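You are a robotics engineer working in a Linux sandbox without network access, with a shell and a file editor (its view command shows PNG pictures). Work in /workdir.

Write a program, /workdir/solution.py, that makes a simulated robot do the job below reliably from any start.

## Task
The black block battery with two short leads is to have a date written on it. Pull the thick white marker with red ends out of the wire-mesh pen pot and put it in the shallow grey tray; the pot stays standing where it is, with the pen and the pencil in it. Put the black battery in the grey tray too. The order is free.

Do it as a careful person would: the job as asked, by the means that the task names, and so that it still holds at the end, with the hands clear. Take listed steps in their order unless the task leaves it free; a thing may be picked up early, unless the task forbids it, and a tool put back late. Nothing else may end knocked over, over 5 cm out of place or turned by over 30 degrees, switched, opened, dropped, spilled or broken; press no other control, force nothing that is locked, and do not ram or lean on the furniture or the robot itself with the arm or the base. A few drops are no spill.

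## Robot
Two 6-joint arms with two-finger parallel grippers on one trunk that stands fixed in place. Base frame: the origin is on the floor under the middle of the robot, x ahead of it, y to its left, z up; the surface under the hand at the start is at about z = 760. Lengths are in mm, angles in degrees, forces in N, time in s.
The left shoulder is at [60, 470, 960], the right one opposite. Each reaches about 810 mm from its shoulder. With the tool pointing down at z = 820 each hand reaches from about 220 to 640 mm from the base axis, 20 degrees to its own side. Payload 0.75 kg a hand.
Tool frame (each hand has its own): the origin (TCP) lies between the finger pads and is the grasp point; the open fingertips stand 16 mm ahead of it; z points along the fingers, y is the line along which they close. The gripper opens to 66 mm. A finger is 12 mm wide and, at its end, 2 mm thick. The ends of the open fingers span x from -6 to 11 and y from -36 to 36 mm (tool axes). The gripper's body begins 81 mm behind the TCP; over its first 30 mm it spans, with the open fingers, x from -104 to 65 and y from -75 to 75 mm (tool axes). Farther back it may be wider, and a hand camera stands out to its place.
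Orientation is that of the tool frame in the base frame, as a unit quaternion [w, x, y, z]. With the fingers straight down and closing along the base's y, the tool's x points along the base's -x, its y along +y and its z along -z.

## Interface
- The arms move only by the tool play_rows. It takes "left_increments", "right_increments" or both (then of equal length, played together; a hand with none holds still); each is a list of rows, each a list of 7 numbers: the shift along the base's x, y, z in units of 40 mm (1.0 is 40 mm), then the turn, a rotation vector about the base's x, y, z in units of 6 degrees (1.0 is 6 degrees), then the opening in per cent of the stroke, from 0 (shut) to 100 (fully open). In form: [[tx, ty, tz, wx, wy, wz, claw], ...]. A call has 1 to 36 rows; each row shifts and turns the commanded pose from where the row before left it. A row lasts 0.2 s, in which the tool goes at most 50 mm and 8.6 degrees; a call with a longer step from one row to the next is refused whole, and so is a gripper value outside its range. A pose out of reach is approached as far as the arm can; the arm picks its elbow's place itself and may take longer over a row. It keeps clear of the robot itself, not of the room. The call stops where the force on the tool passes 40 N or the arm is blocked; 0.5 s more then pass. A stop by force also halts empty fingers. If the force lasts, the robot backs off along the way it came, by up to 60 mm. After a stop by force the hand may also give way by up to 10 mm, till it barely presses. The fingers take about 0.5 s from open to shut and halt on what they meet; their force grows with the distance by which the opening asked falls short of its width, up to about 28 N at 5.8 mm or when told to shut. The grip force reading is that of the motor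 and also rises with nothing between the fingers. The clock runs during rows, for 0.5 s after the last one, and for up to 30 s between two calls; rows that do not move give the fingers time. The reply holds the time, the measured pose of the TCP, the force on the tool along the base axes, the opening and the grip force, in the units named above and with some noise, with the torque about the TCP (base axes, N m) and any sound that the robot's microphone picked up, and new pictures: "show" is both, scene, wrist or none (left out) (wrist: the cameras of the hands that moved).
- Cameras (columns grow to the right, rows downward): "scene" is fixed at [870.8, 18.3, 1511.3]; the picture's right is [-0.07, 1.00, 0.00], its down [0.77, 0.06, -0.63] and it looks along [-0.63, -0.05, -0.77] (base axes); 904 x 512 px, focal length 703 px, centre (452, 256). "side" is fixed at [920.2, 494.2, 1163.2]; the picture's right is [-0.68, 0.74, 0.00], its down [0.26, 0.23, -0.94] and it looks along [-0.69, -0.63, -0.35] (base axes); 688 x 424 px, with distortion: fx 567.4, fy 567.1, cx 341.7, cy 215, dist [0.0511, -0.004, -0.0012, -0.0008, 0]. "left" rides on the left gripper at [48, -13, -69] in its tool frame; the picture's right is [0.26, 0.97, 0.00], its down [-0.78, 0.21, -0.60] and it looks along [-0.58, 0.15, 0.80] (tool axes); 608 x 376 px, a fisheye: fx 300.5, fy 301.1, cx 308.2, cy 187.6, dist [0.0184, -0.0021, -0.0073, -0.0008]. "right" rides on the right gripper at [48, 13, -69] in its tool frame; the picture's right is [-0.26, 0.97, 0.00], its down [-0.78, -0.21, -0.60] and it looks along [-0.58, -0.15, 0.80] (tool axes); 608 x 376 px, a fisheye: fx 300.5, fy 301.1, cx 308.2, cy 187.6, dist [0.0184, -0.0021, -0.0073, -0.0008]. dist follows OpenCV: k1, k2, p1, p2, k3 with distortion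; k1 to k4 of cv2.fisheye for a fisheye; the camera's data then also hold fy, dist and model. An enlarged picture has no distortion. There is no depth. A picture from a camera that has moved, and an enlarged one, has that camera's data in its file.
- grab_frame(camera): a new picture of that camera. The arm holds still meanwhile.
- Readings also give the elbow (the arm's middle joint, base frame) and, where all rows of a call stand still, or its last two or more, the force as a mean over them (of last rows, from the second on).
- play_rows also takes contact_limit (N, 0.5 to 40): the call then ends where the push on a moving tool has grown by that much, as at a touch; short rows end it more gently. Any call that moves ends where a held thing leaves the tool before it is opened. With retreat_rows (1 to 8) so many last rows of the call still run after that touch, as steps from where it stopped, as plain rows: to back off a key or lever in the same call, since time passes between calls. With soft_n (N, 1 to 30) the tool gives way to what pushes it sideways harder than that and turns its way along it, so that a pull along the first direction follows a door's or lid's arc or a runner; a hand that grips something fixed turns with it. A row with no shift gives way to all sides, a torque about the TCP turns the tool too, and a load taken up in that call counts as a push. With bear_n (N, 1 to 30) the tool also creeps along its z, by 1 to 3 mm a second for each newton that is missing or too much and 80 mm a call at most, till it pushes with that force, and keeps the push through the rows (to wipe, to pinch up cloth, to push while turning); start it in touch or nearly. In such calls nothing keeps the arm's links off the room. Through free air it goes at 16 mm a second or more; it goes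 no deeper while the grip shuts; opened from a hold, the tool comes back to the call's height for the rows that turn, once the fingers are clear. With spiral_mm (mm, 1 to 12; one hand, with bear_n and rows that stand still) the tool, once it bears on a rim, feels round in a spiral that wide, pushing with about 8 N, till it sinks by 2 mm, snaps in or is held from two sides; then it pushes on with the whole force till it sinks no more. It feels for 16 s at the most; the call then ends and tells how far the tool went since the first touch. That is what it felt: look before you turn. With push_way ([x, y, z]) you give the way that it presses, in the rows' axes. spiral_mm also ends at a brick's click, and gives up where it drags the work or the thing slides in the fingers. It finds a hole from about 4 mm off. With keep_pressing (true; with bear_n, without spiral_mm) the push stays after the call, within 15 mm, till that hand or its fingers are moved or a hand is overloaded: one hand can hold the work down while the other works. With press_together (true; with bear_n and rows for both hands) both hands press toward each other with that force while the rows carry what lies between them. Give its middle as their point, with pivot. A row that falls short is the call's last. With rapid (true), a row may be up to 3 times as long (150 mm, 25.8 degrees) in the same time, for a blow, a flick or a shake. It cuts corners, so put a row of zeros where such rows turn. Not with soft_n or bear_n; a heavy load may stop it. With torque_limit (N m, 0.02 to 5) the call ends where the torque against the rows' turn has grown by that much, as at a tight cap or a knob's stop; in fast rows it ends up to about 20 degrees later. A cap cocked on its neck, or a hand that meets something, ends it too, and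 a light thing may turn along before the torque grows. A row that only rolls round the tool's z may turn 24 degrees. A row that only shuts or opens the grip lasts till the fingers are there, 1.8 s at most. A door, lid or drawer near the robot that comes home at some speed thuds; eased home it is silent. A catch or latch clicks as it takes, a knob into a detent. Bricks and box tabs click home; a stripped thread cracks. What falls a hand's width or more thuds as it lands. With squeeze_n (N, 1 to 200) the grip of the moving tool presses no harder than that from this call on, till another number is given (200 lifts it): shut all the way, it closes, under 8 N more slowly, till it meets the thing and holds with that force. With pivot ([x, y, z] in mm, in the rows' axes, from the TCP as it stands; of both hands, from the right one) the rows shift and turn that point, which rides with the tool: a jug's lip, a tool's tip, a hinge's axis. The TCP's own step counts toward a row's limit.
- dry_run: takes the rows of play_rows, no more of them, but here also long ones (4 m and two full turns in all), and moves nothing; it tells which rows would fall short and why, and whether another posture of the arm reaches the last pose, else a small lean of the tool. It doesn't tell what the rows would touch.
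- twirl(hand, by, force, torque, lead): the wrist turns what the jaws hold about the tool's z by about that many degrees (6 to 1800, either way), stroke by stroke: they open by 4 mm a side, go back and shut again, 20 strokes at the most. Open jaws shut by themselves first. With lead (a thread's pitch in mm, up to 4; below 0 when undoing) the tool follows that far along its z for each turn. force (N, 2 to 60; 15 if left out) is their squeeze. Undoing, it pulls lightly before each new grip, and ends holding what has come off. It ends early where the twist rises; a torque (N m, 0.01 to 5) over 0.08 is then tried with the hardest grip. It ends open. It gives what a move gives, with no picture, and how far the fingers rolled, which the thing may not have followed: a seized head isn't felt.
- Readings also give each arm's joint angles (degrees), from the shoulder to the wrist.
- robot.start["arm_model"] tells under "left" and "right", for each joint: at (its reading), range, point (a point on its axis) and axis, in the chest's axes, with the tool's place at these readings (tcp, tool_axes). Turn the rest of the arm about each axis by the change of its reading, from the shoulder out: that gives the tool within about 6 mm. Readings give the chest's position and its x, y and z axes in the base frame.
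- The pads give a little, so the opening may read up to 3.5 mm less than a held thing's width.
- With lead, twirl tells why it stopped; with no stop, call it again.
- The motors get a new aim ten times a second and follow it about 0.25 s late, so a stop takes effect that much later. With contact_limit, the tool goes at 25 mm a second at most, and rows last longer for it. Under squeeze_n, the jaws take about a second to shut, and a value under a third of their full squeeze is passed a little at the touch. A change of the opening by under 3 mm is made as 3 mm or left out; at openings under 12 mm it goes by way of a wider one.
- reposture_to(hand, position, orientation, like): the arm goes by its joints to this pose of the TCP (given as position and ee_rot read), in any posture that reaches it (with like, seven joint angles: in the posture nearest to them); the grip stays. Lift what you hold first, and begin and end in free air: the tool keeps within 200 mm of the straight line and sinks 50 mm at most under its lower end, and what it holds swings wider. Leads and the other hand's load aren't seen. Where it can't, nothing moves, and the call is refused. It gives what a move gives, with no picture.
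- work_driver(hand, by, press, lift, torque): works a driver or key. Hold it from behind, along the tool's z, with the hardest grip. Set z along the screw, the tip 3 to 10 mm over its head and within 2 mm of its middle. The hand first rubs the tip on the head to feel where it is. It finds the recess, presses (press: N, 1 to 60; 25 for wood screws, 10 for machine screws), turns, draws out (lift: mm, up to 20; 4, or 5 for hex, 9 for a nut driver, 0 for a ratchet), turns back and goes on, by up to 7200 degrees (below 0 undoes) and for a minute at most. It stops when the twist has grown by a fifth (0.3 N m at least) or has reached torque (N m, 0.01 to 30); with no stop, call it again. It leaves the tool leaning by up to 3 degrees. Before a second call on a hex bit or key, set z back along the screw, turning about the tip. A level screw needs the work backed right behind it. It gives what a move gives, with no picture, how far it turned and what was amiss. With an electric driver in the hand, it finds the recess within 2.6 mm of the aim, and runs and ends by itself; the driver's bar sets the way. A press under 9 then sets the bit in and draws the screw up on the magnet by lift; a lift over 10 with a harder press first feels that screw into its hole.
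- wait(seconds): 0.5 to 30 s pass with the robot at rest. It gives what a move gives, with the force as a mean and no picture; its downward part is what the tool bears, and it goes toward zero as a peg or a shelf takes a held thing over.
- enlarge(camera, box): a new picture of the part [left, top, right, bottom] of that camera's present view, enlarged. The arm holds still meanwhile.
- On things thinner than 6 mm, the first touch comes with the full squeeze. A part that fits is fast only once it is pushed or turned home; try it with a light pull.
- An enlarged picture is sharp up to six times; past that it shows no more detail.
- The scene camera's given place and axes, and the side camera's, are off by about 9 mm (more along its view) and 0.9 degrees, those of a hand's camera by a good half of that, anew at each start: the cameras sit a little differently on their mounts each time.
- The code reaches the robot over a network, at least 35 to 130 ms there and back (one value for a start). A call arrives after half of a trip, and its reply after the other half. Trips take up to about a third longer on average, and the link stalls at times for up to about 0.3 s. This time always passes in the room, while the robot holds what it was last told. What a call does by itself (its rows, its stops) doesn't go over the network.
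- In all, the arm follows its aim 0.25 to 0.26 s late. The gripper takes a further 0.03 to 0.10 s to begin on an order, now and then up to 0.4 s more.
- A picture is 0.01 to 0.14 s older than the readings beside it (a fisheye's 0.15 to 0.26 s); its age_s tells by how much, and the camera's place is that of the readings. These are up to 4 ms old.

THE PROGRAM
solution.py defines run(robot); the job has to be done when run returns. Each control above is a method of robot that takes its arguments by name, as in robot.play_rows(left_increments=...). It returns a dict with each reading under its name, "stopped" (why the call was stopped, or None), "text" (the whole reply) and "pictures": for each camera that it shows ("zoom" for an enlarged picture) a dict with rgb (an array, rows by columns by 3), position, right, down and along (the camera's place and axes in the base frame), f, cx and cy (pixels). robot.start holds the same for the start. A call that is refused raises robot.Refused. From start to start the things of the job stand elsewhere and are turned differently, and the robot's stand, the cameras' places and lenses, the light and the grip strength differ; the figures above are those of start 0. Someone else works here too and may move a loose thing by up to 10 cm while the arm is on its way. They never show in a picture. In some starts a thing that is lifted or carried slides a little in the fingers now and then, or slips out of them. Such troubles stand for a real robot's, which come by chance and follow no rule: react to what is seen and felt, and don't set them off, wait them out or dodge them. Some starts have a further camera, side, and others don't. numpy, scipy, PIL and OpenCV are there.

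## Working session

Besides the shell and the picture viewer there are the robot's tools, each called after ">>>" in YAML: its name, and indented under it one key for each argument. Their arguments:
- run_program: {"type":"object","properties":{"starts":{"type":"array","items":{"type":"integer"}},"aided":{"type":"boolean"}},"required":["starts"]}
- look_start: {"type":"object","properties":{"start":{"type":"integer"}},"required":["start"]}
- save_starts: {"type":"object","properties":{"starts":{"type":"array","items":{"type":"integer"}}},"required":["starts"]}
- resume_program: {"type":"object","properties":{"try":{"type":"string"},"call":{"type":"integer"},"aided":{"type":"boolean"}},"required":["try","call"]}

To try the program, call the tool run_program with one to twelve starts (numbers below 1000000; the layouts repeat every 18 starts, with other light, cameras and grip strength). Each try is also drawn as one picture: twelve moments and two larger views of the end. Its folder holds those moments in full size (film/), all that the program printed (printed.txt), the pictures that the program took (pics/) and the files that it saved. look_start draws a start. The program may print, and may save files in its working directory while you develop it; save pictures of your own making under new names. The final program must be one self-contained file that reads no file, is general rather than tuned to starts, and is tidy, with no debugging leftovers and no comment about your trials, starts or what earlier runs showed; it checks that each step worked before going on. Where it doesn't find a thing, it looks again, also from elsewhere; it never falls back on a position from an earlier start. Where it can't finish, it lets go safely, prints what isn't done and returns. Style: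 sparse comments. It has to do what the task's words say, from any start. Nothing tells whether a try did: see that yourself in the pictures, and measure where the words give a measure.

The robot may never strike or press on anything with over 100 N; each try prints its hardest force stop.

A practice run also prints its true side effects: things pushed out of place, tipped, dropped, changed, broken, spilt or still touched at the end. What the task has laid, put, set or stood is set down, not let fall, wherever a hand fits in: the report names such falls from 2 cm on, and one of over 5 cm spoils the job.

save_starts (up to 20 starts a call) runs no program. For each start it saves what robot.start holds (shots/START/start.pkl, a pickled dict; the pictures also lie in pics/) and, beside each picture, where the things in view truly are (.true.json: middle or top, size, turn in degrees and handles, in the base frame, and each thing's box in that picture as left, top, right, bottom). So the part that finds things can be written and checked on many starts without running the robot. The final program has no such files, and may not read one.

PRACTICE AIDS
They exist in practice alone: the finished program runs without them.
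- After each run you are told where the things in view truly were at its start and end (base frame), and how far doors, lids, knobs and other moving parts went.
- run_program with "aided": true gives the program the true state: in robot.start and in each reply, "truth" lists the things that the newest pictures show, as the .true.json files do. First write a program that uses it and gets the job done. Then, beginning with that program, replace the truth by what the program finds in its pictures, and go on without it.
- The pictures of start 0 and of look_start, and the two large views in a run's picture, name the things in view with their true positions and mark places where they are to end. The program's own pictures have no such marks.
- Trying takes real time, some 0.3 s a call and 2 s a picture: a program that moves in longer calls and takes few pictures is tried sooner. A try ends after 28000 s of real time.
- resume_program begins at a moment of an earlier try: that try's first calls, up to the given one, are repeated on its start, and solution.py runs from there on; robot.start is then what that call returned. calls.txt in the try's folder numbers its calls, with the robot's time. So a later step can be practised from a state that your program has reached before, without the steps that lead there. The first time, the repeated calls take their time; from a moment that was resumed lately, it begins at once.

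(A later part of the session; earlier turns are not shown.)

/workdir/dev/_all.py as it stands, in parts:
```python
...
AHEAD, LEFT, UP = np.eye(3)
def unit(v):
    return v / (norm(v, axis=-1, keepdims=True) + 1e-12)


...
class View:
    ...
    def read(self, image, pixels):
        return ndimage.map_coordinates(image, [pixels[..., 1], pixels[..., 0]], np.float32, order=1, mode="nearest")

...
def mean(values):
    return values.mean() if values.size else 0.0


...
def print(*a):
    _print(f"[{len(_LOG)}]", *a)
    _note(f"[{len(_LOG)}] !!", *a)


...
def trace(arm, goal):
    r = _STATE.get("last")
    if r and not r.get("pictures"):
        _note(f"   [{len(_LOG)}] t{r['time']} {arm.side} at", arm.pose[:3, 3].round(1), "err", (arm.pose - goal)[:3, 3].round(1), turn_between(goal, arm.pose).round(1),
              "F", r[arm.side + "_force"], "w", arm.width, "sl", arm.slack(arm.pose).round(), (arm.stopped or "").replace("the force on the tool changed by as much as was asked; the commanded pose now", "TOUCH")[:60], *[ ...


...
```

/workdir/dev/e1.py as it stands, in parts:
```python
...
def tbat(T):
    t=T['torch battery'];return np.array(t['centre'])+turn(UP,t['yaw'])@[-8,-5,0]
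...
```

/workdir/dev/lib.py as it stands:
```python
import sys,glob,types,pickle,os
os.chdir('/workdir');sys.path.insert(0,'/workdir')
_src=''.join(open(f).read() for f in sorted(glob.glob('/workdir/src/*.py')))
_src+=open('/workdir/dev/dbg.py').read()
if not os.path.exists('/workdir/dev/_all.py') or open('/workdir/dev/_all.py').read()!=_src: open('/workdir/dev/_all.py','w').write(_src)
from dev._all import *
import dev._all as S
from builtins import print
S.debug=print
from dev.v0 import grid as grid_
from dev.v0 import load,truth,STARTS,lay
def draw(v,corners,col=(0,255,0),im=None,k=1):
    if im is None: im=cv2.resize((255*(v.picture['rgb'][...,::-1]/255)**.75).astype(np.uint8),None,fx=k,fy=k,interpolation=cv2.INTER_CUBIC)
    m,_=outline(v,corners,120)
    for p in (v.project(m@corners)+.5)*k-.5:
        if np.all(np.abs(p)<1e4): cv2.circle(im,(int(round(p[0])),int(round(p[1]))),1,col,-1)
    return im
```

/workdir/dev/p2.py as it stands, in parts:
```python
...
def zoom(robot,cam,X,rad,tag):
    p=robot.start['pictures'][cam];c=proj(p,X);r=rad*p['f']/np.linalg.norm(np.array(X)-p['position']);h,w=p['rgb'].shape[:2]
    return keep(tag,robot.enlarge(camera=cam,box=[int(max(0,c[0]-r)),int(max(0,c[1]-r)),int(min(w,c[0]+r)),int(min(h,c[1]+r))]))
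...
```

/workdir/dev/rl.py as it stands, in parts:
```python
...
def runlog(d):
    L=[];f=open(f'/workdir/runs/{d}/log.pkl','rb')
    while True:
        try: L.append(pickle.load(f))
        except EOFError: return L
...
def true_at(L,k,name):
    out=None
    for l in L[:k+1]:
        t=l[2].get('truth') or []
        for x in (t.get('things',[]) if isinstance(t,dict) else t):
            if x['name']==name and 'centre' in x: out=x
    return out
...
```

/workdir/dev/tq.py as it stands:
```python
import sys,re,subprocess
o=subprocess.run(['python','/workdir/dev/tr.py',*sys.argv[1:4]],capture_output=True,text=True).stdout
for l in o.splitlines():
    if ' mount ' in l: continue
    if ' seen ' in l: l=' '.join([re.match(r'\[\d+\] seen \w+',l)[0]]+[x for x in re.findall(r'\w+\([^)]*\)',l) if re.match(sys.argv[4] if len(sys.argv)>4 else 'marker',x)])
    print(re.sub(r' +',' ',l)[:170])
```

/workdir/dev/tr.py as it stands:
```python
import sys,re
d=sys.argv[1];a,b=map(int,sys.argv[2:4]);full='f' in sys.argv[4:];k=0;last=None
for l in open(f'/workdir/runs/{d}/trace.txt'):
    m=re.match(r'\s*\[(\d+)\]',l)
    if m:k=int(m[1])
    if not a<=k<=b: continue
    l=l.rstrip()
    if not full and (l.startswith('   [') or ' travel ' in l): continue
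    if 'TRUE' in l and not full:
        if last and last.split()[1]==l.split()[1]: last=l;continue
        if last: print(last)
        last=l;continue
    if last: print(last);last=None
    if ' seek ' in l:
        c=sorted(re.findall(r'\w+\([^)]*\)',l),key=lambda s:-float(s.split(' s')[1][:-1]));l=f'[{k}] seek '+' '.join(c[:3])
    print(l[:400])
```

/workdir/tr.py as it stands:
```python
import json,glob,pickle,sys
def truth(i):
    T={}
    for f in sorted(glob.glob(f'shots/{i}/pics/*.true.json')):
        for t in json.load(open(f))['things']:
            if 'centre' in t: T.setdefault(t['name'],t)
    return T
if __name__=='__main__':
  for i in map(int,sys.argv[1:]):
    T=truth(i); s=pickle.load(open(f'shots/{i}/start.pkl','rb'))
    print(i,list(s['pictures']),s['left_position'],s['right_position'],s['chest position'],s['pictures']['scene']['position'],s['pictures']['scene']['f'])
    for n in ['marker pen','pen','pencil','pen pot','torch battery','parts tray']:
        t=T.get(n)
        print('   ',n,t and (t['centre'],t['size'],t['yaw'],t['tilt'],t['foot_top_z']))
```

>>> run_program:
  starts: [697916,916493,573635,638212,434980,519893,784030,512793,96045,366180]
  aided: true

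```text
start 697916: the program ran to its end; ended at 153 s after 76 calls; force stops 0; side effects: none; picture: runs/040_start697916/film.png
truly, at the start (base frame, mm): marker pen middle [472.0, -34.0, 831.0], turned 17.0 degrees; parts tray top [389.0, 122.0, 764.0], turned -102.0 degrees; torch battery middle [385.0, -205.0, 770.0], turned 159.0 degrees; pen middle [469.0, -78.0, 835.0], turned 92.0 degrees; pencil middle [498.0, -66.0, 849.0], turned 151.0 degrees; pen pot middle [470.0, -50.0, 809.0], turned -90.0 degrees; parts tray middle [389.0, 122.0, 772.0], turned -102.0 degrees; stylus middle [570.0, -351.0, 764.0], turned 75.0 degrees; torch reflector middle [661.0, -207.0, 777.0], turned -58.0 degrees; volume knob middle [608.0, 64.0, 771.0], turned to 70.0 degrees (shut 0.0, open 270.0); phone middle [651.0, -14.0, 764.0], turned -78.0 degrees; bass knob middle [604.0, 83.0, 771.0], turned to -0.0 degrees (shut -135.0, open 135.0); red clip jaw middle [680.0, -129.0, 767.0], turned to -0.0 degrees (shut 0.0, open 14.0); red clip middle [679.0, -129.0, 764.0], turned 164.0 degrees; treble knob middle [599.0, 102.0, 771.0], turned to 50.0 degrees (shut -135.0, open 135.0); black lamp wire middle [689.0, -187.0, 782.0]
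truly, at the end (base frame, mm): marker pen middle [418.0, 112.0, 774.0], turned -98.0 degrees; parts tray top [391.0, 120.0, 764.0], turned -102.0 degrees; torch battery middle [352.0, 92.0, 774.0], turned 86.0 degrees; sponge middle [420.0, 650.0, 776.0]; stylus middle [570.0, -351.0, 764.0], turned 75.0 degrees; block battery middle [555.0, -529.0, 768.0], turned 82.0 degrees; pen middle [469.0, -78.0, 835.0], turned 92.0 degrees; pencil middle [498.0, -66.0, 849.0], turned 151.0 degrees; circuit board middle [655.0, -445.0, 767.0], turned -84.0 degrees; red probe middle [612.0, -566.0, 765.0], turned 90.0 degrees
truly, parts that move: volume knob turns from 0 (shut) to 270 (open) degrees: 70 at the start, 70 to 70 on the way, 70 at the end; bass knob turns from -135 (shut) to 135 (open) degrees: -0 at the start, -0 to -0 on the way, -0 at the end; red clip jaw turns from 0 (shut) to 14 (open) degrees: -0 at the start, -0 to -0 on the way, -0 at the end; treble knob turns from -135 (shut) to 135 (open) degrees: 50 at the start, 50 to 50 on the way, 50 at the end; pocket torch switch slides from 0 (shut) to 6 (open) mm: -0 at the start, -0 to -0 on the way, -0 at the end; cell tester sliding contact slides from 0 (shut) to 12 (open) mm: 0 at the start, 0 to 0 on the way, 0 at the end
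[76] Both lie in the tray.

start 916493: the program ran to its end; ended at 168 s after 83 calls; force stops 0; side effects: none; picture: runs/040_start916493/film.png
truly, at the start (base frame, mm): marker pen middle [422.0, -83.0, 831.0], turned 17.0 degrees; parts tray top [331.0, 86.0, 764.0], turned 174.0 degrees; torch battery middle [446.0, -185.0, 770.0], turned -150.0 degrees; pen middle [419.0, -128.0, 835.0], turned 92.0 degrees; pencil middle [448.0, -116.0, 849.0], turned 151.0 degrees; pen pot middle [420.0, -100.0, 809.0], turned -90.0 degrees; parts tray middle [331.0, 86.0, 772.0], turned 174.0 degrees; torch tail cap middle [570.0, 220.0, 844.0], turned -90.0 degrees; treble knob middle [549.0, 52.0, 771.0], turned to 50.0 degrees (shut -135.0, open 135.0); pocket torch switch middle [555.0, 220.0, 802.0], slid to -0.0 (shut 0.0, open 6.0); bass knob middle [554.0, 33.0, 771.0], turned to -0.0 degrees (shut -135.0, open 135.0); volume knob middle [558.0, 14.0, 771.0], turned to 70.0 degrees (shut 0.0, open 270.0); pocket torch middle [570.0, 220.0, 798.0], turned -90.0 degrees; torch reflector middle [611.0, -257.0, 777.0], turned -58.0 degrees; phone middle [601.0, -64.0, 764.0], turned -78.0 degrees; red clip jaw middle [630.0, -179.0, 767.0], turned to -0.0 degrees (shut 0.0, open 14.0)
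truly, at the end (base frame, mm): marker pen middle [343.0, 115.0, 774.0], turned 163.0 degrees; parts tray top [331.0, 86.0, 764.0], turned 174.0 degrees; torch battery middle [300.0, 74.0, 774.0], turned -100.0 degrees; sponge middle [370.0, 600.0, 776.0]; stylus middle [520.0, -401.0, 764.0], turned 75.0 degrees; block battery middle [505.0, -579.0, 768.0], turned 82.0 degrees; rechargeable cell middle [555.0, 492.0, 771.0], turned -91.0 degrees; rechargeable cell middle [555.0, 560.0, 771.0], turned -95.0 degrees; cell tester sliding contact middle [590.0, 395.0, 790.0], slid to 0.0 (shut 0.0, open 12.0); cell tray middle [585.0, 525.0, 767.0], turned -90.0 degrees; circuit board middle [605.0, -495.0, 767.0], turned -84.0 degrees; torch tail cap middle [570.0, 220.0, 844.0], turned -90.0 degrees; rechargeable cell middle [611.0, 492.0, 771.0], turned -83.0 degrees; pen middle [419.0, -128.0, 835.0], turned 92.0 degrees; red probe middle [562.0, -616.0, 765.0], turned 90.0 degrees; rechargeable cell middle [611.0, 560.0, 771.0], turned -87.0 degrees
truly, parts that move: treble knob turns from -135 (shut) to 135 (open) degrees: 50 at the start, 50 to 50 on the way, 50 at the end; pocket torch switch slides from 0 (shut) to 6 (open) mm: -0 at the start, -0 to -0 on the way, -0 at the end; bass knob turns from -135 (shut) to 135 (open) degrees: -0 at the start, -0 to -0 on the way, -0 at the end; volume knob turns from 0 (shut) to 270 (open) degrees: 70 at the start, 70 to 70 on the way, 70 at the end; red clip jaw turns from 0 (shut) to 14 (open) degrees: -0 at the start, -0 to -0 on the way, -0 at the end; cell tester sliding contact slides from 0 (shut) to 12 (open) mm: 0 at the start, 0 to 0 on the way, 0 at the end
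[10] Trying again: the battery is not before the fingers
[83] Both lie in the tray.

start 573635: the program ran to its end; ended at 218 s after 101 calls; force stops 0; side effects: none; picture: runs/040_start573635/film.png
truly, at the start (base frame, mm): marker pen middle [422.0, 17.0, 831.0], turned 17.0 degrees; parts tray top [374.0, 152.0, 764.0], turned 172.0 degrees; torch battery middle [471.0, -134.0, 770.0], turned -126.0 degrees; pen middle [419.0, -28.0, 835.0], turned 92.0 degrees; pencil middle [448.0, -16.0, 849.0], turned 151.0 degrees; pen pot middle [420.0, 0.0, 809.0], turned -90.0 degrees; parts tray middle [374.0, 152.0, 772.0], turned 172.0 degrees; torch tail cap middle [570.0, 320.0, 844.0], turned -90.0 degrees; treble knob middle [549.0, 152.0, 771.0], turned to 50.0 degrees (shut -135.0, open 135.0); bass knob middle [554.0, 133.0, 771.0], turned to -0.0 degrees (shut -135.0, open 135.0); volume knob middle [558.0, 114.0, 771.0], turned to 70.0 degrees (shut 0.0, open 270.0); pocket torch middle [570.0, 320.0, 798.0], turned -90.0 degrees; torch reflector middle [611.0, -157.0, 777.0], turned -58.0 degrees; amplifier middle [607.0, 145.0, 770.0], turned 102.0 degrees; stylus middle [520.0, -301.0, 764.0], turned 75.0 degrees; red clip jaw middle [630.0, -79.0, 767.0], turned to -0.0 degrees (shut 0.0, open 14.0)
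truly, at the end (base frame, mm): marker pen middle [377.0, 179.0, 774.0], turned -11.0 degrees; parts tray top [372.0, 151.0, 764.0], turned 171.0 degrees; torch battery middle [337.0, 145.0, 774.0], turned 76.0 degrees; sponge middle [370.0, 700.0, 776.0]; rechargeable cell middle [555.0, 660.0, 771.0], turned -95.0 degrees; rechargeable cell middle [555.0, 592.0, 771.0], turned -91.0 degrees; cell tray middle [585.0, 625.0, 767.0], turned -90.0 degrees; rechargeable cell middle [611.0, 660.0, 771.0], turned -87.0 degrees; rechargeable cell middle [611.0, 592.0, 771.0], turned -83.0 degrees; block battery middle [505.0, -479.0, 768.0], turned 82.0 degrees; stylus middle [520.0, -301.0, 764.0], turned 75.0 degrees; glass fuse middle [506.0, -560.0, 763.0], turned -75.0 degrees; cell tester middle [610.0, 455.0, 776.0], turned -90.0 degrees; red probe middle [562.0, -516.0, 765.0], turned 90.0 degrees; circuit board middle [605.0, -395.0, 767.0], turned -84.0 degrees; torch tail cap middle [570.0, 320.0, 844.0], turned -90.0 degrees
truly, parts that move: treble knob turns from -135 (shut) to 135 (open) degrees: 50 at the start, 50 to 50 on the way, 50 at the end; bass knob turns from -135 (shut) to 135 (open) degrees: -0 at the start, -0 to -0 on the way, -0 at the end; volume knob turns from 0 (shut) to 270 (open) degrees: 70 at the start, 70 to 70 on the way, 70 at the end; red clip jaw turns from 0 (shut) to 14 (open) degrees: -0 at the start, -0 to -0 on the way, -0 at the end; torch slide switch slides from 0 (shut) to 4 (open) mm: 0 at the start, 0 to 0 on the way, 0 at the end; pocket torch switch slides from 0 (shut) to 6 (open) mm: -0 at the start, -0 to -0 on the way, -0 at the end
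[101] Both lie in the tray.

start 638212: the program ran to its end; ended at 137 s after 64 calls; force stops 0; side effects: none; picture: runs/040_start638212/film.png
truly, at the start (base frame, mm): marker pen middle [422.0, -83.0, 831.0], turned 17.0 degrees; parts tray top [391.0, 143.0, 764.0], turned 167.0 degrees; torch battery middle [452.0, -188.0, 770.0], turned -140.0 degrees; pen middle [419.0, -128.0, 835.0], turned 92.0 degrees; pencil middle [448.0, -116.0, 849.0], turned 151.0 degrees; parts tray middle [391.0, 143.0, 772.0], turned 167.0 degrees; torch tail cap middle [570.0, 220.0, 844.0], turned -90.0 degrees; pen pot middle [420.0, -100.0, 809.0], turned -90.0 degrees; pocket torch switch middle [555.0, 220.0, 802.0], slid to -0.0 (shut 0.0, open 6.0); pocket torch middle [570.0, 220.0, 798.0], turned -90.0 degrees; treble knob middle [549.0, 52.0, 771.0], turned to 50.0 degrees (shut -135.0, open 135.0); bass knob middle [554.0, 33.0, 771.0], turned to -0.0 degrees (shut -135.0, open 135.0); volume knob middle [558.0, 14.0, 771.0], turned to 70.0 degrees (shut 0.0, open 270.0); amplifier middle [607.0, 45.0, 770.0], turned 102.0 degrees; cell tester sliding contact middle [590.0, 395.0, 790.0], slid to 0.0 (shut 0.0, open 12.0); cell tester middle [610.0, 355.0, 776.0], turned -90.0 degrees
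truly, at the end (base frame, mm): marker pen middle [397.0, 162.0, 774.0], turned 155.0 degrees; parts tray top [390.0, 143.0, 764.0], turned 168.0 degrees; torch battery middle [352.0, 131.0, 774.0], turned -101.0 degrees; sponge middle [370.0, 600.0, 776.0]; rechargeable cell middle [555.0, 560.0, 771.0], turned -95.0 degrees; rechargeable cell middle [555.0, 492.0, 771.0], turned -91.0 degrees; cell tray middle [585.0, 525.0, 767.0], turned -90.0 degrees; cell tester sliding contact middle [590.0, 395.0, 790.0], slid to 0.0 (shut 0.0, open 12.0); rechargeable cell middle [611.0, 560.0, 771.0], turned -87.0 degrees; rechargeable cell middle [611.0, 492.0, 771.0], turned -83.0 degrees; glass fuse middle [506.0, -660.0, 763.0], turned -75.0 degrees; block battery middle [505.0, -579.0, 768.0], turned 82.0 degrees
truly, parts that move: pocket torch switch slides from 0 (shut) to 6 (open) mm: -0 at the start, -0 to -0 on the way, -0 at the end; treble knob turns from -135 (shut) to 135 (open) degrees: 50 at the start, 50 to 50 on the way, 50 at the end; bass knob turns from -135 (shut) to 135 (open) degrees: -0 at the start, -0 to -0 on the way, -0 at the end; volume knob turns from 0 (shut) to 270 (open) degrees: 70 at the start, 70 to 70 on the way, 70 at the end; cell tester sliding contact slides from 0 (shut) to 12 (open) mm: 0 at the start, 0 to 0 on the way, 0 at the end; phone power button slides from 0 (shut) to 0 (open) mm: -0 at the start, -0 to -0 on the way, -0 at the end; red clip jaw turns from 0 (shut) to 14 (open) degrees: -0 at the start, -0 to -0 on the way, -0 at the end; phone volume down button slides from 0 (shut) to 0 (open) mm: -0 at the start, -0 to -0 on the way, -0 at the end
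[64] Both lie in the tray.

start 434980: the program ran to its end; ended at 187 s after 91 calls; force stops 0; side effects: none; picture: runs/040_start434980/film.png
truly, at the start (base frame, mm): marker pen middle [522.0, 17.0, 831.0], turned 17.0 degrees; parts tray top [449.0, 204.0, 764.0], turned -122.0 degrees; torch battery middle [445.0, -150.0, 770.0], turned -88.0 degrees; parts tray middle [449.0, 204.0, 772.0], turned -122.0 degrees; pen middle [519.0, -28.0, 835.0], turned 92.0 degrees; torch tail cap middle [670.0, 320.0, 844.0], turned -90.0 degrees; pocket torch switch middle [655.0, 320.0, 802.0], slid to -0.0 (shut 0.0, open 6.0); pencil middle [548.0, -16.0, 849.0], turned 151.0 degrees; pen pot middle [520.0, 0.0, 809.0], turned -90.0 degrees; pocket torch middle [670.0, 320.0, 798.0], turned -90.0 degrees; treble knob middle [649.0, 152.0, 771.0], turned to 50.0 degrees (shut -135.0, open 135.0); bass knob middle [654.0, 133.0, 771.0], turned to -0.0 degrees (shut -135.0, open 135.0); volume knob middle [658.0, 114.0, 771.0], turned to 70.0 degrees (shut 0.0, open 270.0); amplifier middle [707.0, 145.0, 770.0], turned 103.0 degrees; cell tester sliding contact middle [690.0, 495.0, 790.0], slid to 0.0 (shut 0.0, open 12.0); cell tester middle [710.0, 455.0, 776.0], turned -90.0 degrees
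truly, at the end (base frame, mm): marker pen middle [416.0, 234.0, 774.0], turned 73.0 degrees; parts tray top [449.0, 205.0, 764.0], turned -122.0 degrees; torch battery middle [462.0, 223.0, 774.0], turned 146.0 degrees; pen middle [519.0, -28.0, 835.0], turned 102.0 degrees
truly, parts that move: pocket torch switch slides from 0 (shut) to 6 (open) mm: -0 at the start, -0 to -0 on the way, -0 at the end; treble knob turns from -135 (shut) to 135 (open) degrees: 50 at the start, 50 to 50 on the way, 50 at the end; bass knob turns from -135 (shut) to 135 (open) degrees: -0 at the start, -0 to -0 on the way, -0 at the end; volume knob turns from 0 (shut) to 270 (open) degrees: 70 at the start, 70 to 70 on the way, 70 at the end; cell tester sliding contact slides from 0 (shut) to 12 (open) mm: 0 at the start, 0 to 0 on the way, 0 at the end; red clip jaw turns from 0 (shut) to 14 (open) degrees: -0 at the start, -0 to -0 on the way, -0 at the end; phone power button slides from 0 (shut) to 0 (open) mm: -0 at the start, -0 to -0 on the way, -0 at the end
[91] Both lie in the tray.

start 519893: the program ran to its end; ended at 134 s after 67 calls; force stops 0; side effects: none; picture: runs/040_start519893/film.png
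truly, at the start (base frame, mm): marker pen middle [472.0, -33.0, 831.0], turned 17.0 degrees; parts tray top [432.0, 163.0, 764.0], turned -115.0 degrees; torch battery middle [387.0, -124.0, 770.0], turned -73.0 degrees; pen middle [469.0, -78.0, 835.0], turned 92.0 degrees; pencil middle [498.0, -66.0, 849.0], turned 151.0 degrees; pen pot middle [470.0, -50.0, 809.0], turned -90.0 degrees; parts tray middle [432.0, 163.0, 772.0], turned -115.0 degrees; torch tail cap middle [620.0, 270.0, 844.0], turned -90.0 degrees; pocket torch switch middle [605.0, 270.0, 802.0], slid to -0.0 (shut 0.0, open 6.0); treble knob middle [599.0, 102.0, 771.0], turned to 50.0 degrees (shut -135.0, open 135.0); bass knob middle [604.0, 83.0, 771.0], turned to -0.0 degrees (shut -135.0, open 135.0); volume knob middle [608.0, 64.0, 771.0], turned to 70.0 degrees (shut 0.0, open 270.0); pocket torch middle [620.0, 270.0, 798.0], turned -90.0 degrees; stylus middle [570.0, -350.0, 764.0], turned 75.0 degrees; torch reflector middle [661.0, -207.0, 777.0], turned -58.0 degrees
truly, at the end (base frame, mm): marker pen middle [456.0, 155.0, 774.0], turned 59.0 degrees; parts tray top [434.0, 162.0, 764.0], turned -115.0 degrees; torch battery middle [419.0, 220.0, 774.0], turned 81.0 degrees; sponge middle [420.0, 650.0, 776.0]; block battery middle [555.0, -529.0, 768.0], turned 82.0 degrees; rechargeable cell middle [605.0, 542.0, 771.0], turned -91.0 degrees; red probe middle [612.0, -566.0, 765.0], turned 90.0 degrees; stylus middle [570.0, -350.0, 764.0], turned 75.0 degrees; cell tester sliding contact middle [640.0, 445.0, 790.0], slid to 0.0 (shut 0.0, open 12.0); cell tray middle [635.0, 575.0, 767.0], turned -90.0 degrees
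truly, parts that move: pocket torch switch slides from 0 (shut) to 6 (open) mm: -0 at the start, -0 to -0 on the way, -0 at the end; treble knob turns from -135 (shut) to 135 (open) degrees: 50 at the start, 50 to 50 on the way, 50 at the end; bass knob turns from -135 (shut) to 135 (open) degrees: -0 at the start, -0 to -0 on the way, -0 at the end; volume knob turns from 0 (shut) to 270 (open) degrees: 70 at the start, 70 to 70 on the way, 70 at the end; cell tester sliding contact slides from 0 (shut) to 12 (open) mm: 0 at the start, 0 to 0 on the way, 0 at the end; red clip jaw turns from 0 (shut) to 14 (open) degrees: -0 at the start, -0 to -0 on the way, -0 at the end
[67] Both lie in the tray.

start 784030: the program ran to its end; ended at 220 s after 92 calls; force stops 0; side effects: none; picture: runs/040_start784030/film.png
truly, at the start (base frame, mm): marker pen middle [422.0, -83.0, 831.0], turned 17.0 degrees; parts tray top [391.0, 143.0, 764.0], turned 168.0 degrees; torch battery middle [452.0, -187.0, 770.0], turned -140.0 degrees; pen middle [419.0, -128.0, 835.0], turned 92.0 degrees; pencil middle [448.0, -116.0, 849.0], turned 151.0 degrees; pen pot middle [420.0, -100.0, 809.0], turned -90.0 degrees; parts tray middle [391.0, 143.0, 772.0], turned 168.0 degrees; torch tail cap middle [570.0, 220.0, 844.0], turned -90.0 degrees; pocket torch switch middle [555.0, 220.0, 802.0], slid to -0.0 (shut 0.0, open 6.0); treble knob middle [549.0, 52.0, 771.0], turned to 50.0 degrees (shut -135.0, open 135.0); bass knob middle [554.0, 33.0, 771.0], turned to -0.0 degrees (shut -135.0, open 135.0); volume knob middle [558.0, 14.0, 771.0], turned to 70.0 degrees (shut 0.0, open 270.0); pocket torch middle [570.0, 220.0, 798.0], turned -90.0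 degrees; phone middle [601.0, -63.0, 764.0], turned -78.0 degrees; amplifier middle [607.0, 45.0, 770.0], turned 103.0 degrees
truly, at the end (base frame, mm): marker pen middle [398.0, 135.0, 779.0], turned -160.0 degrees; parts tray top [391.0, 143.0, 764.0], turned 168.0 degrees; torch battery middle [350.0, 136.0, 774.0], turned -126.0 degrees; sponge middle [370.0, 600.0, 776.0]; block battery middle [505.0, -579.0, 768.0], turned 82.0 degrees; stylus middle [520.0, -400.0, 764.0], turned 75.0 degrees; rechargeable cell middle [555.0, 560.0, 771.0], turned -95.0 degrees; circuit board middle [605.0, -495.0, 767.0], turned -84.0 degrees; red probe middle [562.0, -616.0, 765.0], turned 90.0 degrees; rechargeable cell middle [555.0, 492.0, 771.0], turned -91.0 degrees; pen middle [419.0, -128.0, 835.0], turned 92.0 degrees; pencil middle [448.0, -116.0, 849.0], turned 151.0 degrees; cell tray middle [585.0, 525.0, 767.0], turned -90.0 degrees; black probe middle [612.0, -616.0, 766.0], turned 90.0 degrees; rechargeable cell middle [611.0, 560.0, 771.0], turned -87.0 degrees; rechargeable cell middle [611.0, 492.0, 771.0], turned -83.0 degrees
truly, parts that move: pocket torch switch slides from 0 (shut) to 6 (open) mm: -0 at the start, -0 to -0 on the way, -0 at the end; treble knob turns from -135 (shut) to 135 (open) degrees: 50 at the start, 50 to 50 on the way, 50 at the end; bass knob turns from -135 (shut) to 135 (open) degrees: -0 at the start, -0 to -0 on the way, -0 at the end; volume knob turns from 0 (shut) to 270 (open) degrees: 70 at the start, 70 to 70 on the way, 70 at the end; cell tester sliding contact slides from 0 (shut) to 12 (open) mm: 0 at the start, 0 to 0 on the way, 0 at the end; red clip jaw turns from 0 (shut) to 14 (open) degrees: -0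 at the start, -0 to -0 on the way, -0 at the end; small black clip jaw turns from 0 (shut) to 14 (open) degrees: -0 at the start, -0 to -0 on the way, -0 at the end
[92] Both lie in the tray.

start 512793: the program ran to its end; ended at 141 s after 67 calls; force stops 0; side effects: none; picture: runs/040_start512793/film.png
truly, at the start (base frame, mm): marker pen middle [499.0, 664.0, 831.0], turned 62.0 degrees; parts tray top [271.0, 757.0, 764.0], turned 97.0 degrees; torch battery middle [661.0, 472.0, 770.0], turned 98.0 degrees; pen middle [528.0, 630.0, 835.0], turned 137.0 degrees; pencil middle [540.0, 659.0, 849.0], turned -164.0 degrees; pen pot middle [509.0, 651.0, 809.0], turned -45.0 degrees; parts tray middle [271.0, 757.0, 772.0], turned 97.0 degrees
truly, at the end (base frame, mm): marker pen middle [245.0, 751.0, 774.0], turned -93.0 degrees; parts tray top [271.0, 756.0, 764.0], turned 97.0 degrees; torch battery middle [288.0, 731.0, 774.0], turned 91.0 degrees; pen middle [528.0, 630.0, 835.0], turned 137.0 degrees; pencil middle [540.0, 659.0, 849.0], turned -164.0 degrees
truly, parts that move: treble knob turns from -135 (shut) to 135 (open) degrees: 50 at the start, 50 to 50 on the way, 50 at the end; bass knob turns from -135 (shut) to 135 (open) degrees: -0 at the start, -0 to -0 on the way, -0 at the end; volume knob turns from 0 (shut) to 270 (open) degrees: 70 at the start, 70 to 70 on the way, 70 at the end; pocket torch switch slides from 0 (shut) to 6 (open) mm: -0 at the start, -0 to -0 on the way, -0 at the end; red clip jaw turns from 0 (shut) to 14 (open) degrees: -0 at the start, -0 to -0 on the way, -0 at the end; cell tester sliding contact slides from 0 (shut) to 12 (open) mm: 0 at the start, 0 to 0 on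 the way, 0 at the end
[67] Both lie in the tray.

start 96045: the program ran to its end; ended at 188 s after 92 calls; force stops 0; side effects: none; picture: runs/040_start96045/film.png
truly, at the start (base frame, mm): marker pen middle [422.0, -83.0, 831.0], turned 17.0 degrees; parts tray top [390.0, 178.0, 764.0], turned -48.0 degrees; torch battery middle [329.0, -168.0, 770.0], turned 105.0 degrees; parts tray middle [390.0, 178.0, 772.0], turned -48.0 degrees; torch tail cap middle [570.0, 220.0, 844.0], turned -90.0 degrees; pocket torch switch middle [555.0, 220.0, 802.0], slid to -0.0 (shut 0.0, open 6.0); pen middle [419.0, -128.0, 835.0], turned 92.0 degrees; pencil middle [448.0, -116.0, 849.0], turned 151.0 degrees; pocket torch middle [570.0, 220.0, 798.0], turned -90.0 degrees; pen pot middle [420.0, -100.0, 809.0], turned -90.0 degrees; treble knob middle [549.0, 52.0, 771.0], turned to 50.0 degrees (shut -135.0, open 135.0); bass knob middle [554.0, 33.0, 771.0], turned to -0.0 degrees (shut -135.0, open 135.0); volume knob middle [558.0, 14.0, 771.0], turned to 70.0 degrees (shut 0.0, open 270.0); cell tester sliding contact middle [590.0, 395.0, 790.0], slid to 0.0 (shut 0.0, open 12.0); cell tester middle [610.0, 355.0, 776.0], turned -90.0 degrees; amplifier middle [607.0, 45.0, 770.0], turned 103.0 degrees
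truly, at the end (base frame, mm): marker pen middle [366.0, 151.0, 774.0], turned -59.0 degrees; parts tray top [389.0, 179.0, 764.0], turned -49.0 degrees; torch battery middle [418.0, 151.0, 774.0], turned -126.0 degrees; sponge middle [370.0, 600.0, 776.0]; stylus middle [520.0, -400.0, 764.0], turned 75.0 degrees; rechargeable cell middle [555.0, 560.0, 771.0], turned -95.0 degrees; block battery middle [505.0, -579.0, 768.0], turned 82.0 degrees; rechargeable cell middle [555.0, 492.0, 771.0], turned -91.0 degrees; cell tray middle [585.0, 525.0, 767.0], turned -90.0 degrees; cell tester sliding contact middle [590.0, 395.0, 790.0], slid to 0.0 (shut 0.0, open 12.0); rechargeable cell middle [611.0, 560.0, 771.0], turned -87.0 degrees; rechargeable cell middle [611.0, 492.0, 771.0], turned -83.0 degrees; circuit board middle [605.0, -495.0, 767.0], turned -84.0 degrees; pen middle [419.0, -128.0, 835.0], turned 92.0 degrees; red probe middle [562.0, -616.0, 765.0], turned 90.0 degrees; pencil middle [448.0, -116.0, 849.0], turned 151.0 degrees
truly, parts that move: pocket torch switch slides from 0 (shut) to 6 (open) mm: -0 at the start, -0 to -0 on the way, -0 at the end; treble knob turns from -135 (shut) to 135 (open) degrees: 50 at the start, 50 to 50 on the way, 50 at the end; bass knob turns from -135 (shut) to 135 (open) degrees: -0 at the start, -0 to -0 on the way, -0 at the end; volume knob turns from 0 (shut) to 270 (open) degrees: 70 at the start, 70 to 70 on the way, 70 at the end; cell tester sliding contact slides from 0 (shut) to 12 (open) mm: 0 at the start, 0 to 0 on the way, 0 at the end; red clip jaw turns from 0 (shut) to 14 (open) degrees: -0 at the start, -0 to -0 on the way, -0 at the end; phone power button slides from 0 (shut) to 0 (open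) mm: -0 at the start, -0 to -0 on the way, -0 at the end
[92] Both lie in the tray.

start 366180: the program ran to its end; ended at 234 s after 111 calls; force stops 0; side effects: none; picture: runs/040_start366180/film.png
truly, at the start (base frame, mm): marker pen middle [472.0, 16.0, 831.0], turned 17.0 degrees; parts tray top [387.0, 215.0, 764.0], turned -58.0 degrees; torch battery middle [435.0, -149.0, 770.0], turned -129.0 degrees; torch tail cap middle [620.0, 320.0, 844.0], turned -90.0 degrees; parts tray middle [387.0, 215.0, 772.0], turned -58.0 degrees; pocket torch switch middle [605.0, 320.0, 802.0], slid to -0.0 (shut 0.0, open 6.0); pocket torch middle [620.0, 320.0, 798.0], turned -90.0 degrees; pen middle [469.0, -28.0, 835.0], turned 92.0 degrees; pencil middle [498.0, -16.0, 849.0], turned 151.0 degrees; treble knob middle [599.0, 152.0, 771.0], turned to 50.0 degrees (shut -135.0, open 135.0); bass knob middle [604.0, 133.0, 771.0], turned to -0.0 degrees (shut -135.0, open 135.0); pen pot middle [470.0, 0.0, 809.0], turned -90.0 degrees; cell tester sliding contact middle [640.0, 495.0, 790.0], slid to 0.0 (shut 0.0, open 12.0); volume knob middle [608.0, 114.0, 771.0], turned to 70.0 degrees (shut 0.0, open 270.0); cell tester middle [660.0, 455.0, 776.0], turned -90.0 degrees; amplifier middle [657.0, 145.0, 770.0], turned 102.0 degrees
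truly, at the end (base frame, mm): marker pen middle [367.0, 209.0, 774.0], turned -65.0 degrees; parts tray top [377.0, 218.0, 764.0], turned -57.0 degrees; torch battery middle [413.0, 196.0, 774.0], turned -166.0 degrees; block battery middle [555.0, -479.0, 768.0], turned 82.0 degrees; glass fuse middle [556.0, -560.0, 763.0], turned -75.0 degrees; sponge middle [420.0, 700.0, 776.0]; red probe middle [612.0, -516.0, 765.0], turned 90.0 degrees; circuit board middle [655.0, -395.0, 767.0], turned -84.0 degrees
truly, parts that move: pocket torch switch slides from 0 (shut) to 6 (open) mm: -0 at the start, -0 to -0 on the way, -0 at the end; treble knob turns from -135 (shut) to 135 (open) degrees: 50 at the start, 50 to 50 on the way, 50 at the end; bass knob turns from -135 (shut) to 135 (open) degrees: -0 at the start, -0 to -0 on the way, -0 at the end; cell tester sliding contact slides from 0 (shut) to 12 (open) mm: 0 at the start, 0 to 0 on the way, 0 at the end; volume knob turns from 0 (shut) to 270 (open) degrees: 70 at the start, 70 to 70 on the way, 70 at the end; red clip jaw turns from 0 (shut) to 14 (open) degrees: -0 at the start, -0 to -0 on the way, -0 at the end
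[41] Trying again: the battery is not before the fingers
[111] Both lie in the tray.
```

```bash
cd /workdir && export OMP_NUM_THREADS=1; python dev/e20b.py 040 | cut -c1-130; python dev/tq.py 040_start784030 30 92 'tray|batt|marker' | grep -v "track\|miss\|travel\|seek\|width" | cut -c1-165 | tail -42; python - <<'EOF'
from PIL import Image
import glob
z=sorted(glob.glob('runs/040_start784030/pics/*zoom.png'))[-4:];l=sorted(glob.glob('runs/040_start784030/pics/*left.png'))[-3:]
o=Image.new('RGB',(1824,752))
for k,f in enumerate(l): o.paste(Image.open(f).convert('RGB'),(608*k,0))
for k,f in enumerate(z): o.paste(Image.open(f).convert('RGB').resize((376,376)),(400*k,376))
o.save('v/sh.png');print(z,l)
EOF
```

```text
040_366180 l tor k 66 s 0.85 plan [-28. -12.] look [-6.  9.] arm [-4. -2.] end [-4.  9.] dyaw 0 above 0.8  looks 2 wall 74.0
040_366180 l mar k 98 s 0.81 plan [ 0. 25.] look [-3. -6.] arm [-2.  0.] end [ -1. -12.] dyaw 0 above -0.1  looks 2 wall 66.0
040_434980 l tor k 47 s 0.81 plan [ 27. -12.] look [-7.  8.] arm [ 1. -4.] end [-6. 14.] dyaw -1 above 4.7  looks 2 wall 50.0
040_434980 l mar k 79 s 0.82 plan [-1. 36.] look [8. 2.] arm [ 0. -1.] end [8. 8.] dyaw -1 above -3.8  looks 2 wall 44.0
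040_512793 l tor k 21 s 0.91 plan [-27. -24.] look [8. 8.] arm [-0. -0.] end [ 1. 10.] dyaw 0 above 9.1  looks 1 wall 55.0
040_512793 l mar k 52 s 0.62 plan [-0. 24.] look [-0.  4.] arm [ 3. -1.] end [-4.  4.] dyaw 1 above -4.2  looks 2 wall 50.0
040_519893 l tor k 23 s 0.76 plan [42. 24.] look [6. 9.] arm [-1. -1.] end [ 5. 14.] dyaw 0 above 4.2  looks 1 wall 44.0
040_519893 l mar k 55 s 0.76 plan [  0. -24.] look [ 4. -1.] arm [-1. -2.] end [3. 3.] dyaw 0 above 0.0  looks 2 wall 74.0
040_573635 l tor k 54 s 0.9 plan [28. 11.] look [ 7. -7.] arm [-3.  3.] end [12. -9.] dyaw -1 above 10.2  looks 2 wall 55.0
040_573635 l mar k 88 s 0.87 plan [ -1. -24.] look [-5. -7.] arm [-2. -0.] end [ 2. -4.] dyaw -1 above -1.8  looks 2 wall 77.0
040_638212 r tor k 18 s 0.94 plan [42. 12.] look [-12.  10.] arm [ 3. -4.] end [-11.  13.] dyaw 0 above 5.0  looks 1 wall 66.0
040_638212 l mar k 51 s 0.94 plan [  0. -24.] look [-4.  4.] arm [-2.  0.] end [-1.  3.] dyaw 0 above -1.3  looks 2 wall 50.0
040_697916 r tor k 24 s 0.92 plan [-42.  24.] look [5. 8.] arm [ 5. -3.] end [ 1. 10.] dyaw 0 above 0.3  looks 3 wall 41.0
040_697916 l mar k 63 s 0.89 plan [ -0. -24.] look [-4. -4.] arm [ 1. -5.] end [-3.  0.] dyaw 0 above -2.4  looks 2 wall 55.0
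040_784030 r tor k 20 s 0.76 plan [42. 12.] look [-9.  9.] arm [ 0. -5.] end [-7. 10.] dyaw 3 above 4.9  looks 1 wall 44.0
040_784030 l mar k 52 s 0.77 plan [-14.   0.] look [1. 5.] arm [-2.  1.] end [7. 4.] dyaw 2 above -6.9  looks 1 wall 66.0
040_916493 r tor k 36 s 0.87 plan [42. 12.] look [-13.   8.] arm [-3. -8.] end [-10.  10.] dyaw 0 above 8.1  looks 1 wall 50.0
040_916493 l mar k 70 s 0.87 plan [-13. -36.] look [-0.  8.] arm [2. 2.] end [2. 4.] dyaw 0 above -16.6  looks 2 wall 66.0
040_96045 l tor k 47 s 0.78 plan [-28. -11.] look [-13.   7.] arm [-5.  1.] end [-9.  8.] dyaw 0 above 1.8  looks 1 wall 41.0
040_96045 l mar k 79 s 0.8 plan [ 0. 36.] look [-5. -1.] arm [-4. -1.] end [-1.  0.] dyaw -1 above 1.8  looks 2 wall 55.0
[33] seen scene marker(409,-96,833 yaw-35 el90 s0.87) tray(377,120,772 yaw165 el-0 s0.77) battery(334,134,770 yaw54 el-0 s1.29)
[33] plan left cost 24 76 tray [408. -90. 878.] z [ 0.16 -0.89 -0.44] y [-0.98 -0.17 0. ]
[35] plan left cost 29 79 tray [436. -67. 876.] z [ 0.16 -0.89 -0.44] y [-0.98 -0.17 0. ]
 TRUE marker pen [416. 141. 863.] yaw -160.0 tilt 111
[52] held 0.98 [2.7 1.3 6.7] [-3. 6.2 -0.2]
[52] tray tray(388,135,772 yaw169 el0 s1.00) [-15.5 -7.1 -0.3] [1. 0.1 4.1] 66.0
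[52] aligned tray(388,136,772 yaw165 el-0 s0.77) [-15.7 -6.6 -0.3]
[52] goal [442. 149. 788.] [401. 132. 775.] z [-0.45 -0.15 -0.88] 29.0
 TRUE marker pen [401. 132. 786.] yaw -160.0 tilt 113
 TRUE torch battery [352. 134. 775.] yaw -124.0 tilt 7
 TRUE marker pen [401. 132. 777.] yaw -159.0 tilt 113
[57] above -6.9
 TRUE marker pen [398. 134. 779.] yaw -159.0 tilt 114
 TRUE torch battery [350. 136. 774.] yaw -126.0 tilt 3
[65] seen scene tray(377,128,772 yaw166 el-0 s0.67) marker(383,122,773 yaw13 el-0 s1.23)
[69] seen side tray(384,148,772 yaw167 el0 s0.95) battery(455,298,770 yaw160 el-0 s0.56) battery(317,164,770 yaw14 el-0 s0.52)
[72] seen scene tray(377,127,772 yaw166 el-0 s0.67)
[74] seen side tray(384,148,772 yaw167 el0 s0.95) battery(455,298,770 yaw160 el-0 s0.56)
[76] seen None tray(373,139,772 yaw171 el-0 s0.39)
[78] seen None
[80] seen None
[82] seen None tray(374,138,772 yaw171 el0 s0.61)
[85] seen None tray(391,163,772 yaw170 el-0 s0.80) battery(344,174,769 yaw40 el-1 s0.65)
[87] seen None tray(392,169,772 yaw169 el-0 s0.50)
[89] seen None tray(410,175,772 yaw-99 el0 s0.39)
[91] seen None tray(393,174,772 yaw170 el-0 s0.84)
[92] !! Both lie in the tray.
['runs/040_start784030/pics/087_zoom.png', 'runs/040_start784030/pics/088_zoom.png', 'runs/040_start784030/pics/092_zoom.png', 'runs/040_start784030/pics/094_zoom.png'] ['runs/040_start784030/pics/099_left.png', 'runs/040_start784030/pics/102_left.png', 'runs/040_start784030/pics/104_left.png']
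```

View /workdir/v/sh.png

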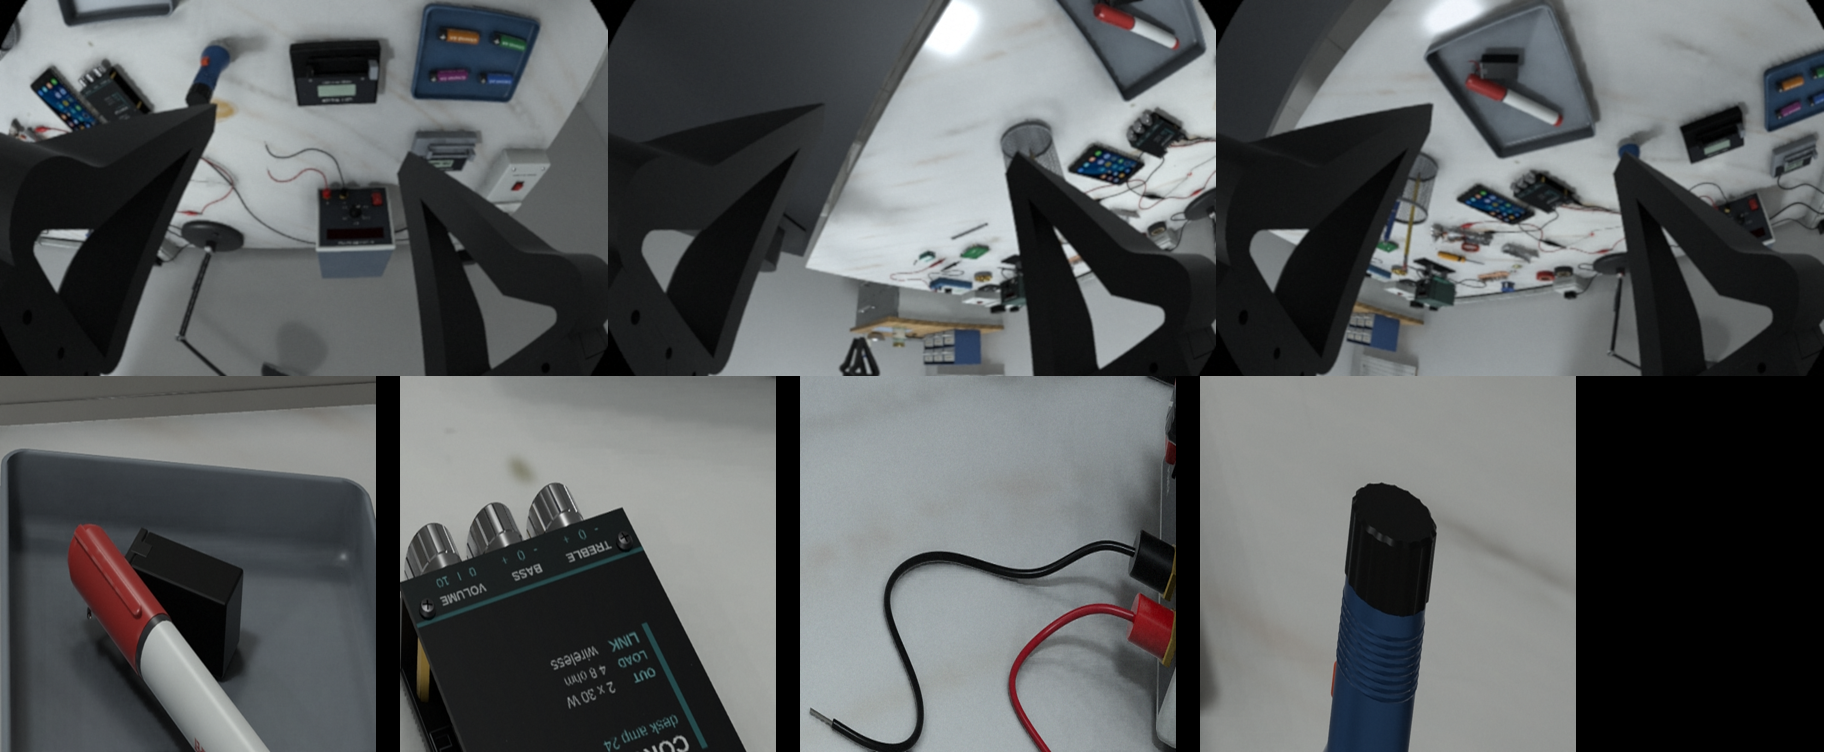

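```bash
cd /workdir && grep -n "def tbat" -A4 dev/e1.py; cat > dev/e39.py <<'EOF'
# battery in the tray as the fixed cameras see it, against the truth
from rl import *
from e1 import tbat
num=lambda s:np.array(re.findall(r'-?\d+\.?\d*',s),float)
R=[]
for p in sorted(glob.glob('/workdir/runs/0[234]*_start*')):
    d=p.split('/')[-1]
    try: L=runlog(d);T=open(p+'/trace.txt').read().splitlines()
    except Exception: continue
    for l in T:
        m=re.match(r'\[(\d+)\] seen (scene|side)',l);t=re.search(r'tray\(([^)]*)\)',l);b=re.findall(r'battery\(([^)]*)\)',l)
        if not(m and t and b): continue
        k=int(m[1]);t=num(t[1]);b=max(map(num,b),key=lambda b:b[-1]);tt,tb=true_at(L,k,'parts tray'),true_at(L,k,'torch battery')
        if not tt or not tb or b[-1]<.72 or t[-1]<.56 or abs(tb['centre'][2]-774)>1 or m[2] not in L[0][2]['pictures']: continue
        eye=np.array(L[0][2]['pictures'][m[2]]['position']);c=b[:3];true=np.append(tbat({'torch battery':tb})[:2],0)-np.array(tt['centre'])
        way=unit((c-eye)*(1,1,0));side=np.cross(UP,way)
        R.append([x@w for z in (770,774,777) for x in [eye+(c-eye)*(z-eye[2])/(c[2]-eye[2])-t[:3]-true] for w in (way,side)])
R=np.array(R);print(len(R),'mean',R.mean(0).round(1),'sd',R.std(0).round(1),'max',np.abs(R).max(0).round())
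EOF
OMP_NUM_THREADS=1 python dev/e39.py
```

```text
5:def tbat(T):
6-    t=T['torch battery'];return np.array(t['centre'])+turn(UP,t['yaw'])@[-8,-5,0]
7-def inpot(v):
8-    p=best(find_pots(v))
9-    return [marker_in_pot(v,p)] if p and p.score>.5 else []
137 mean [ 4.6  1.5  1.   1.5 -1.8  1.5] sd [4.7 4.  4.4 4.  4.5 4. ] max [16. 14. 13. 14. 16. 14.]
```

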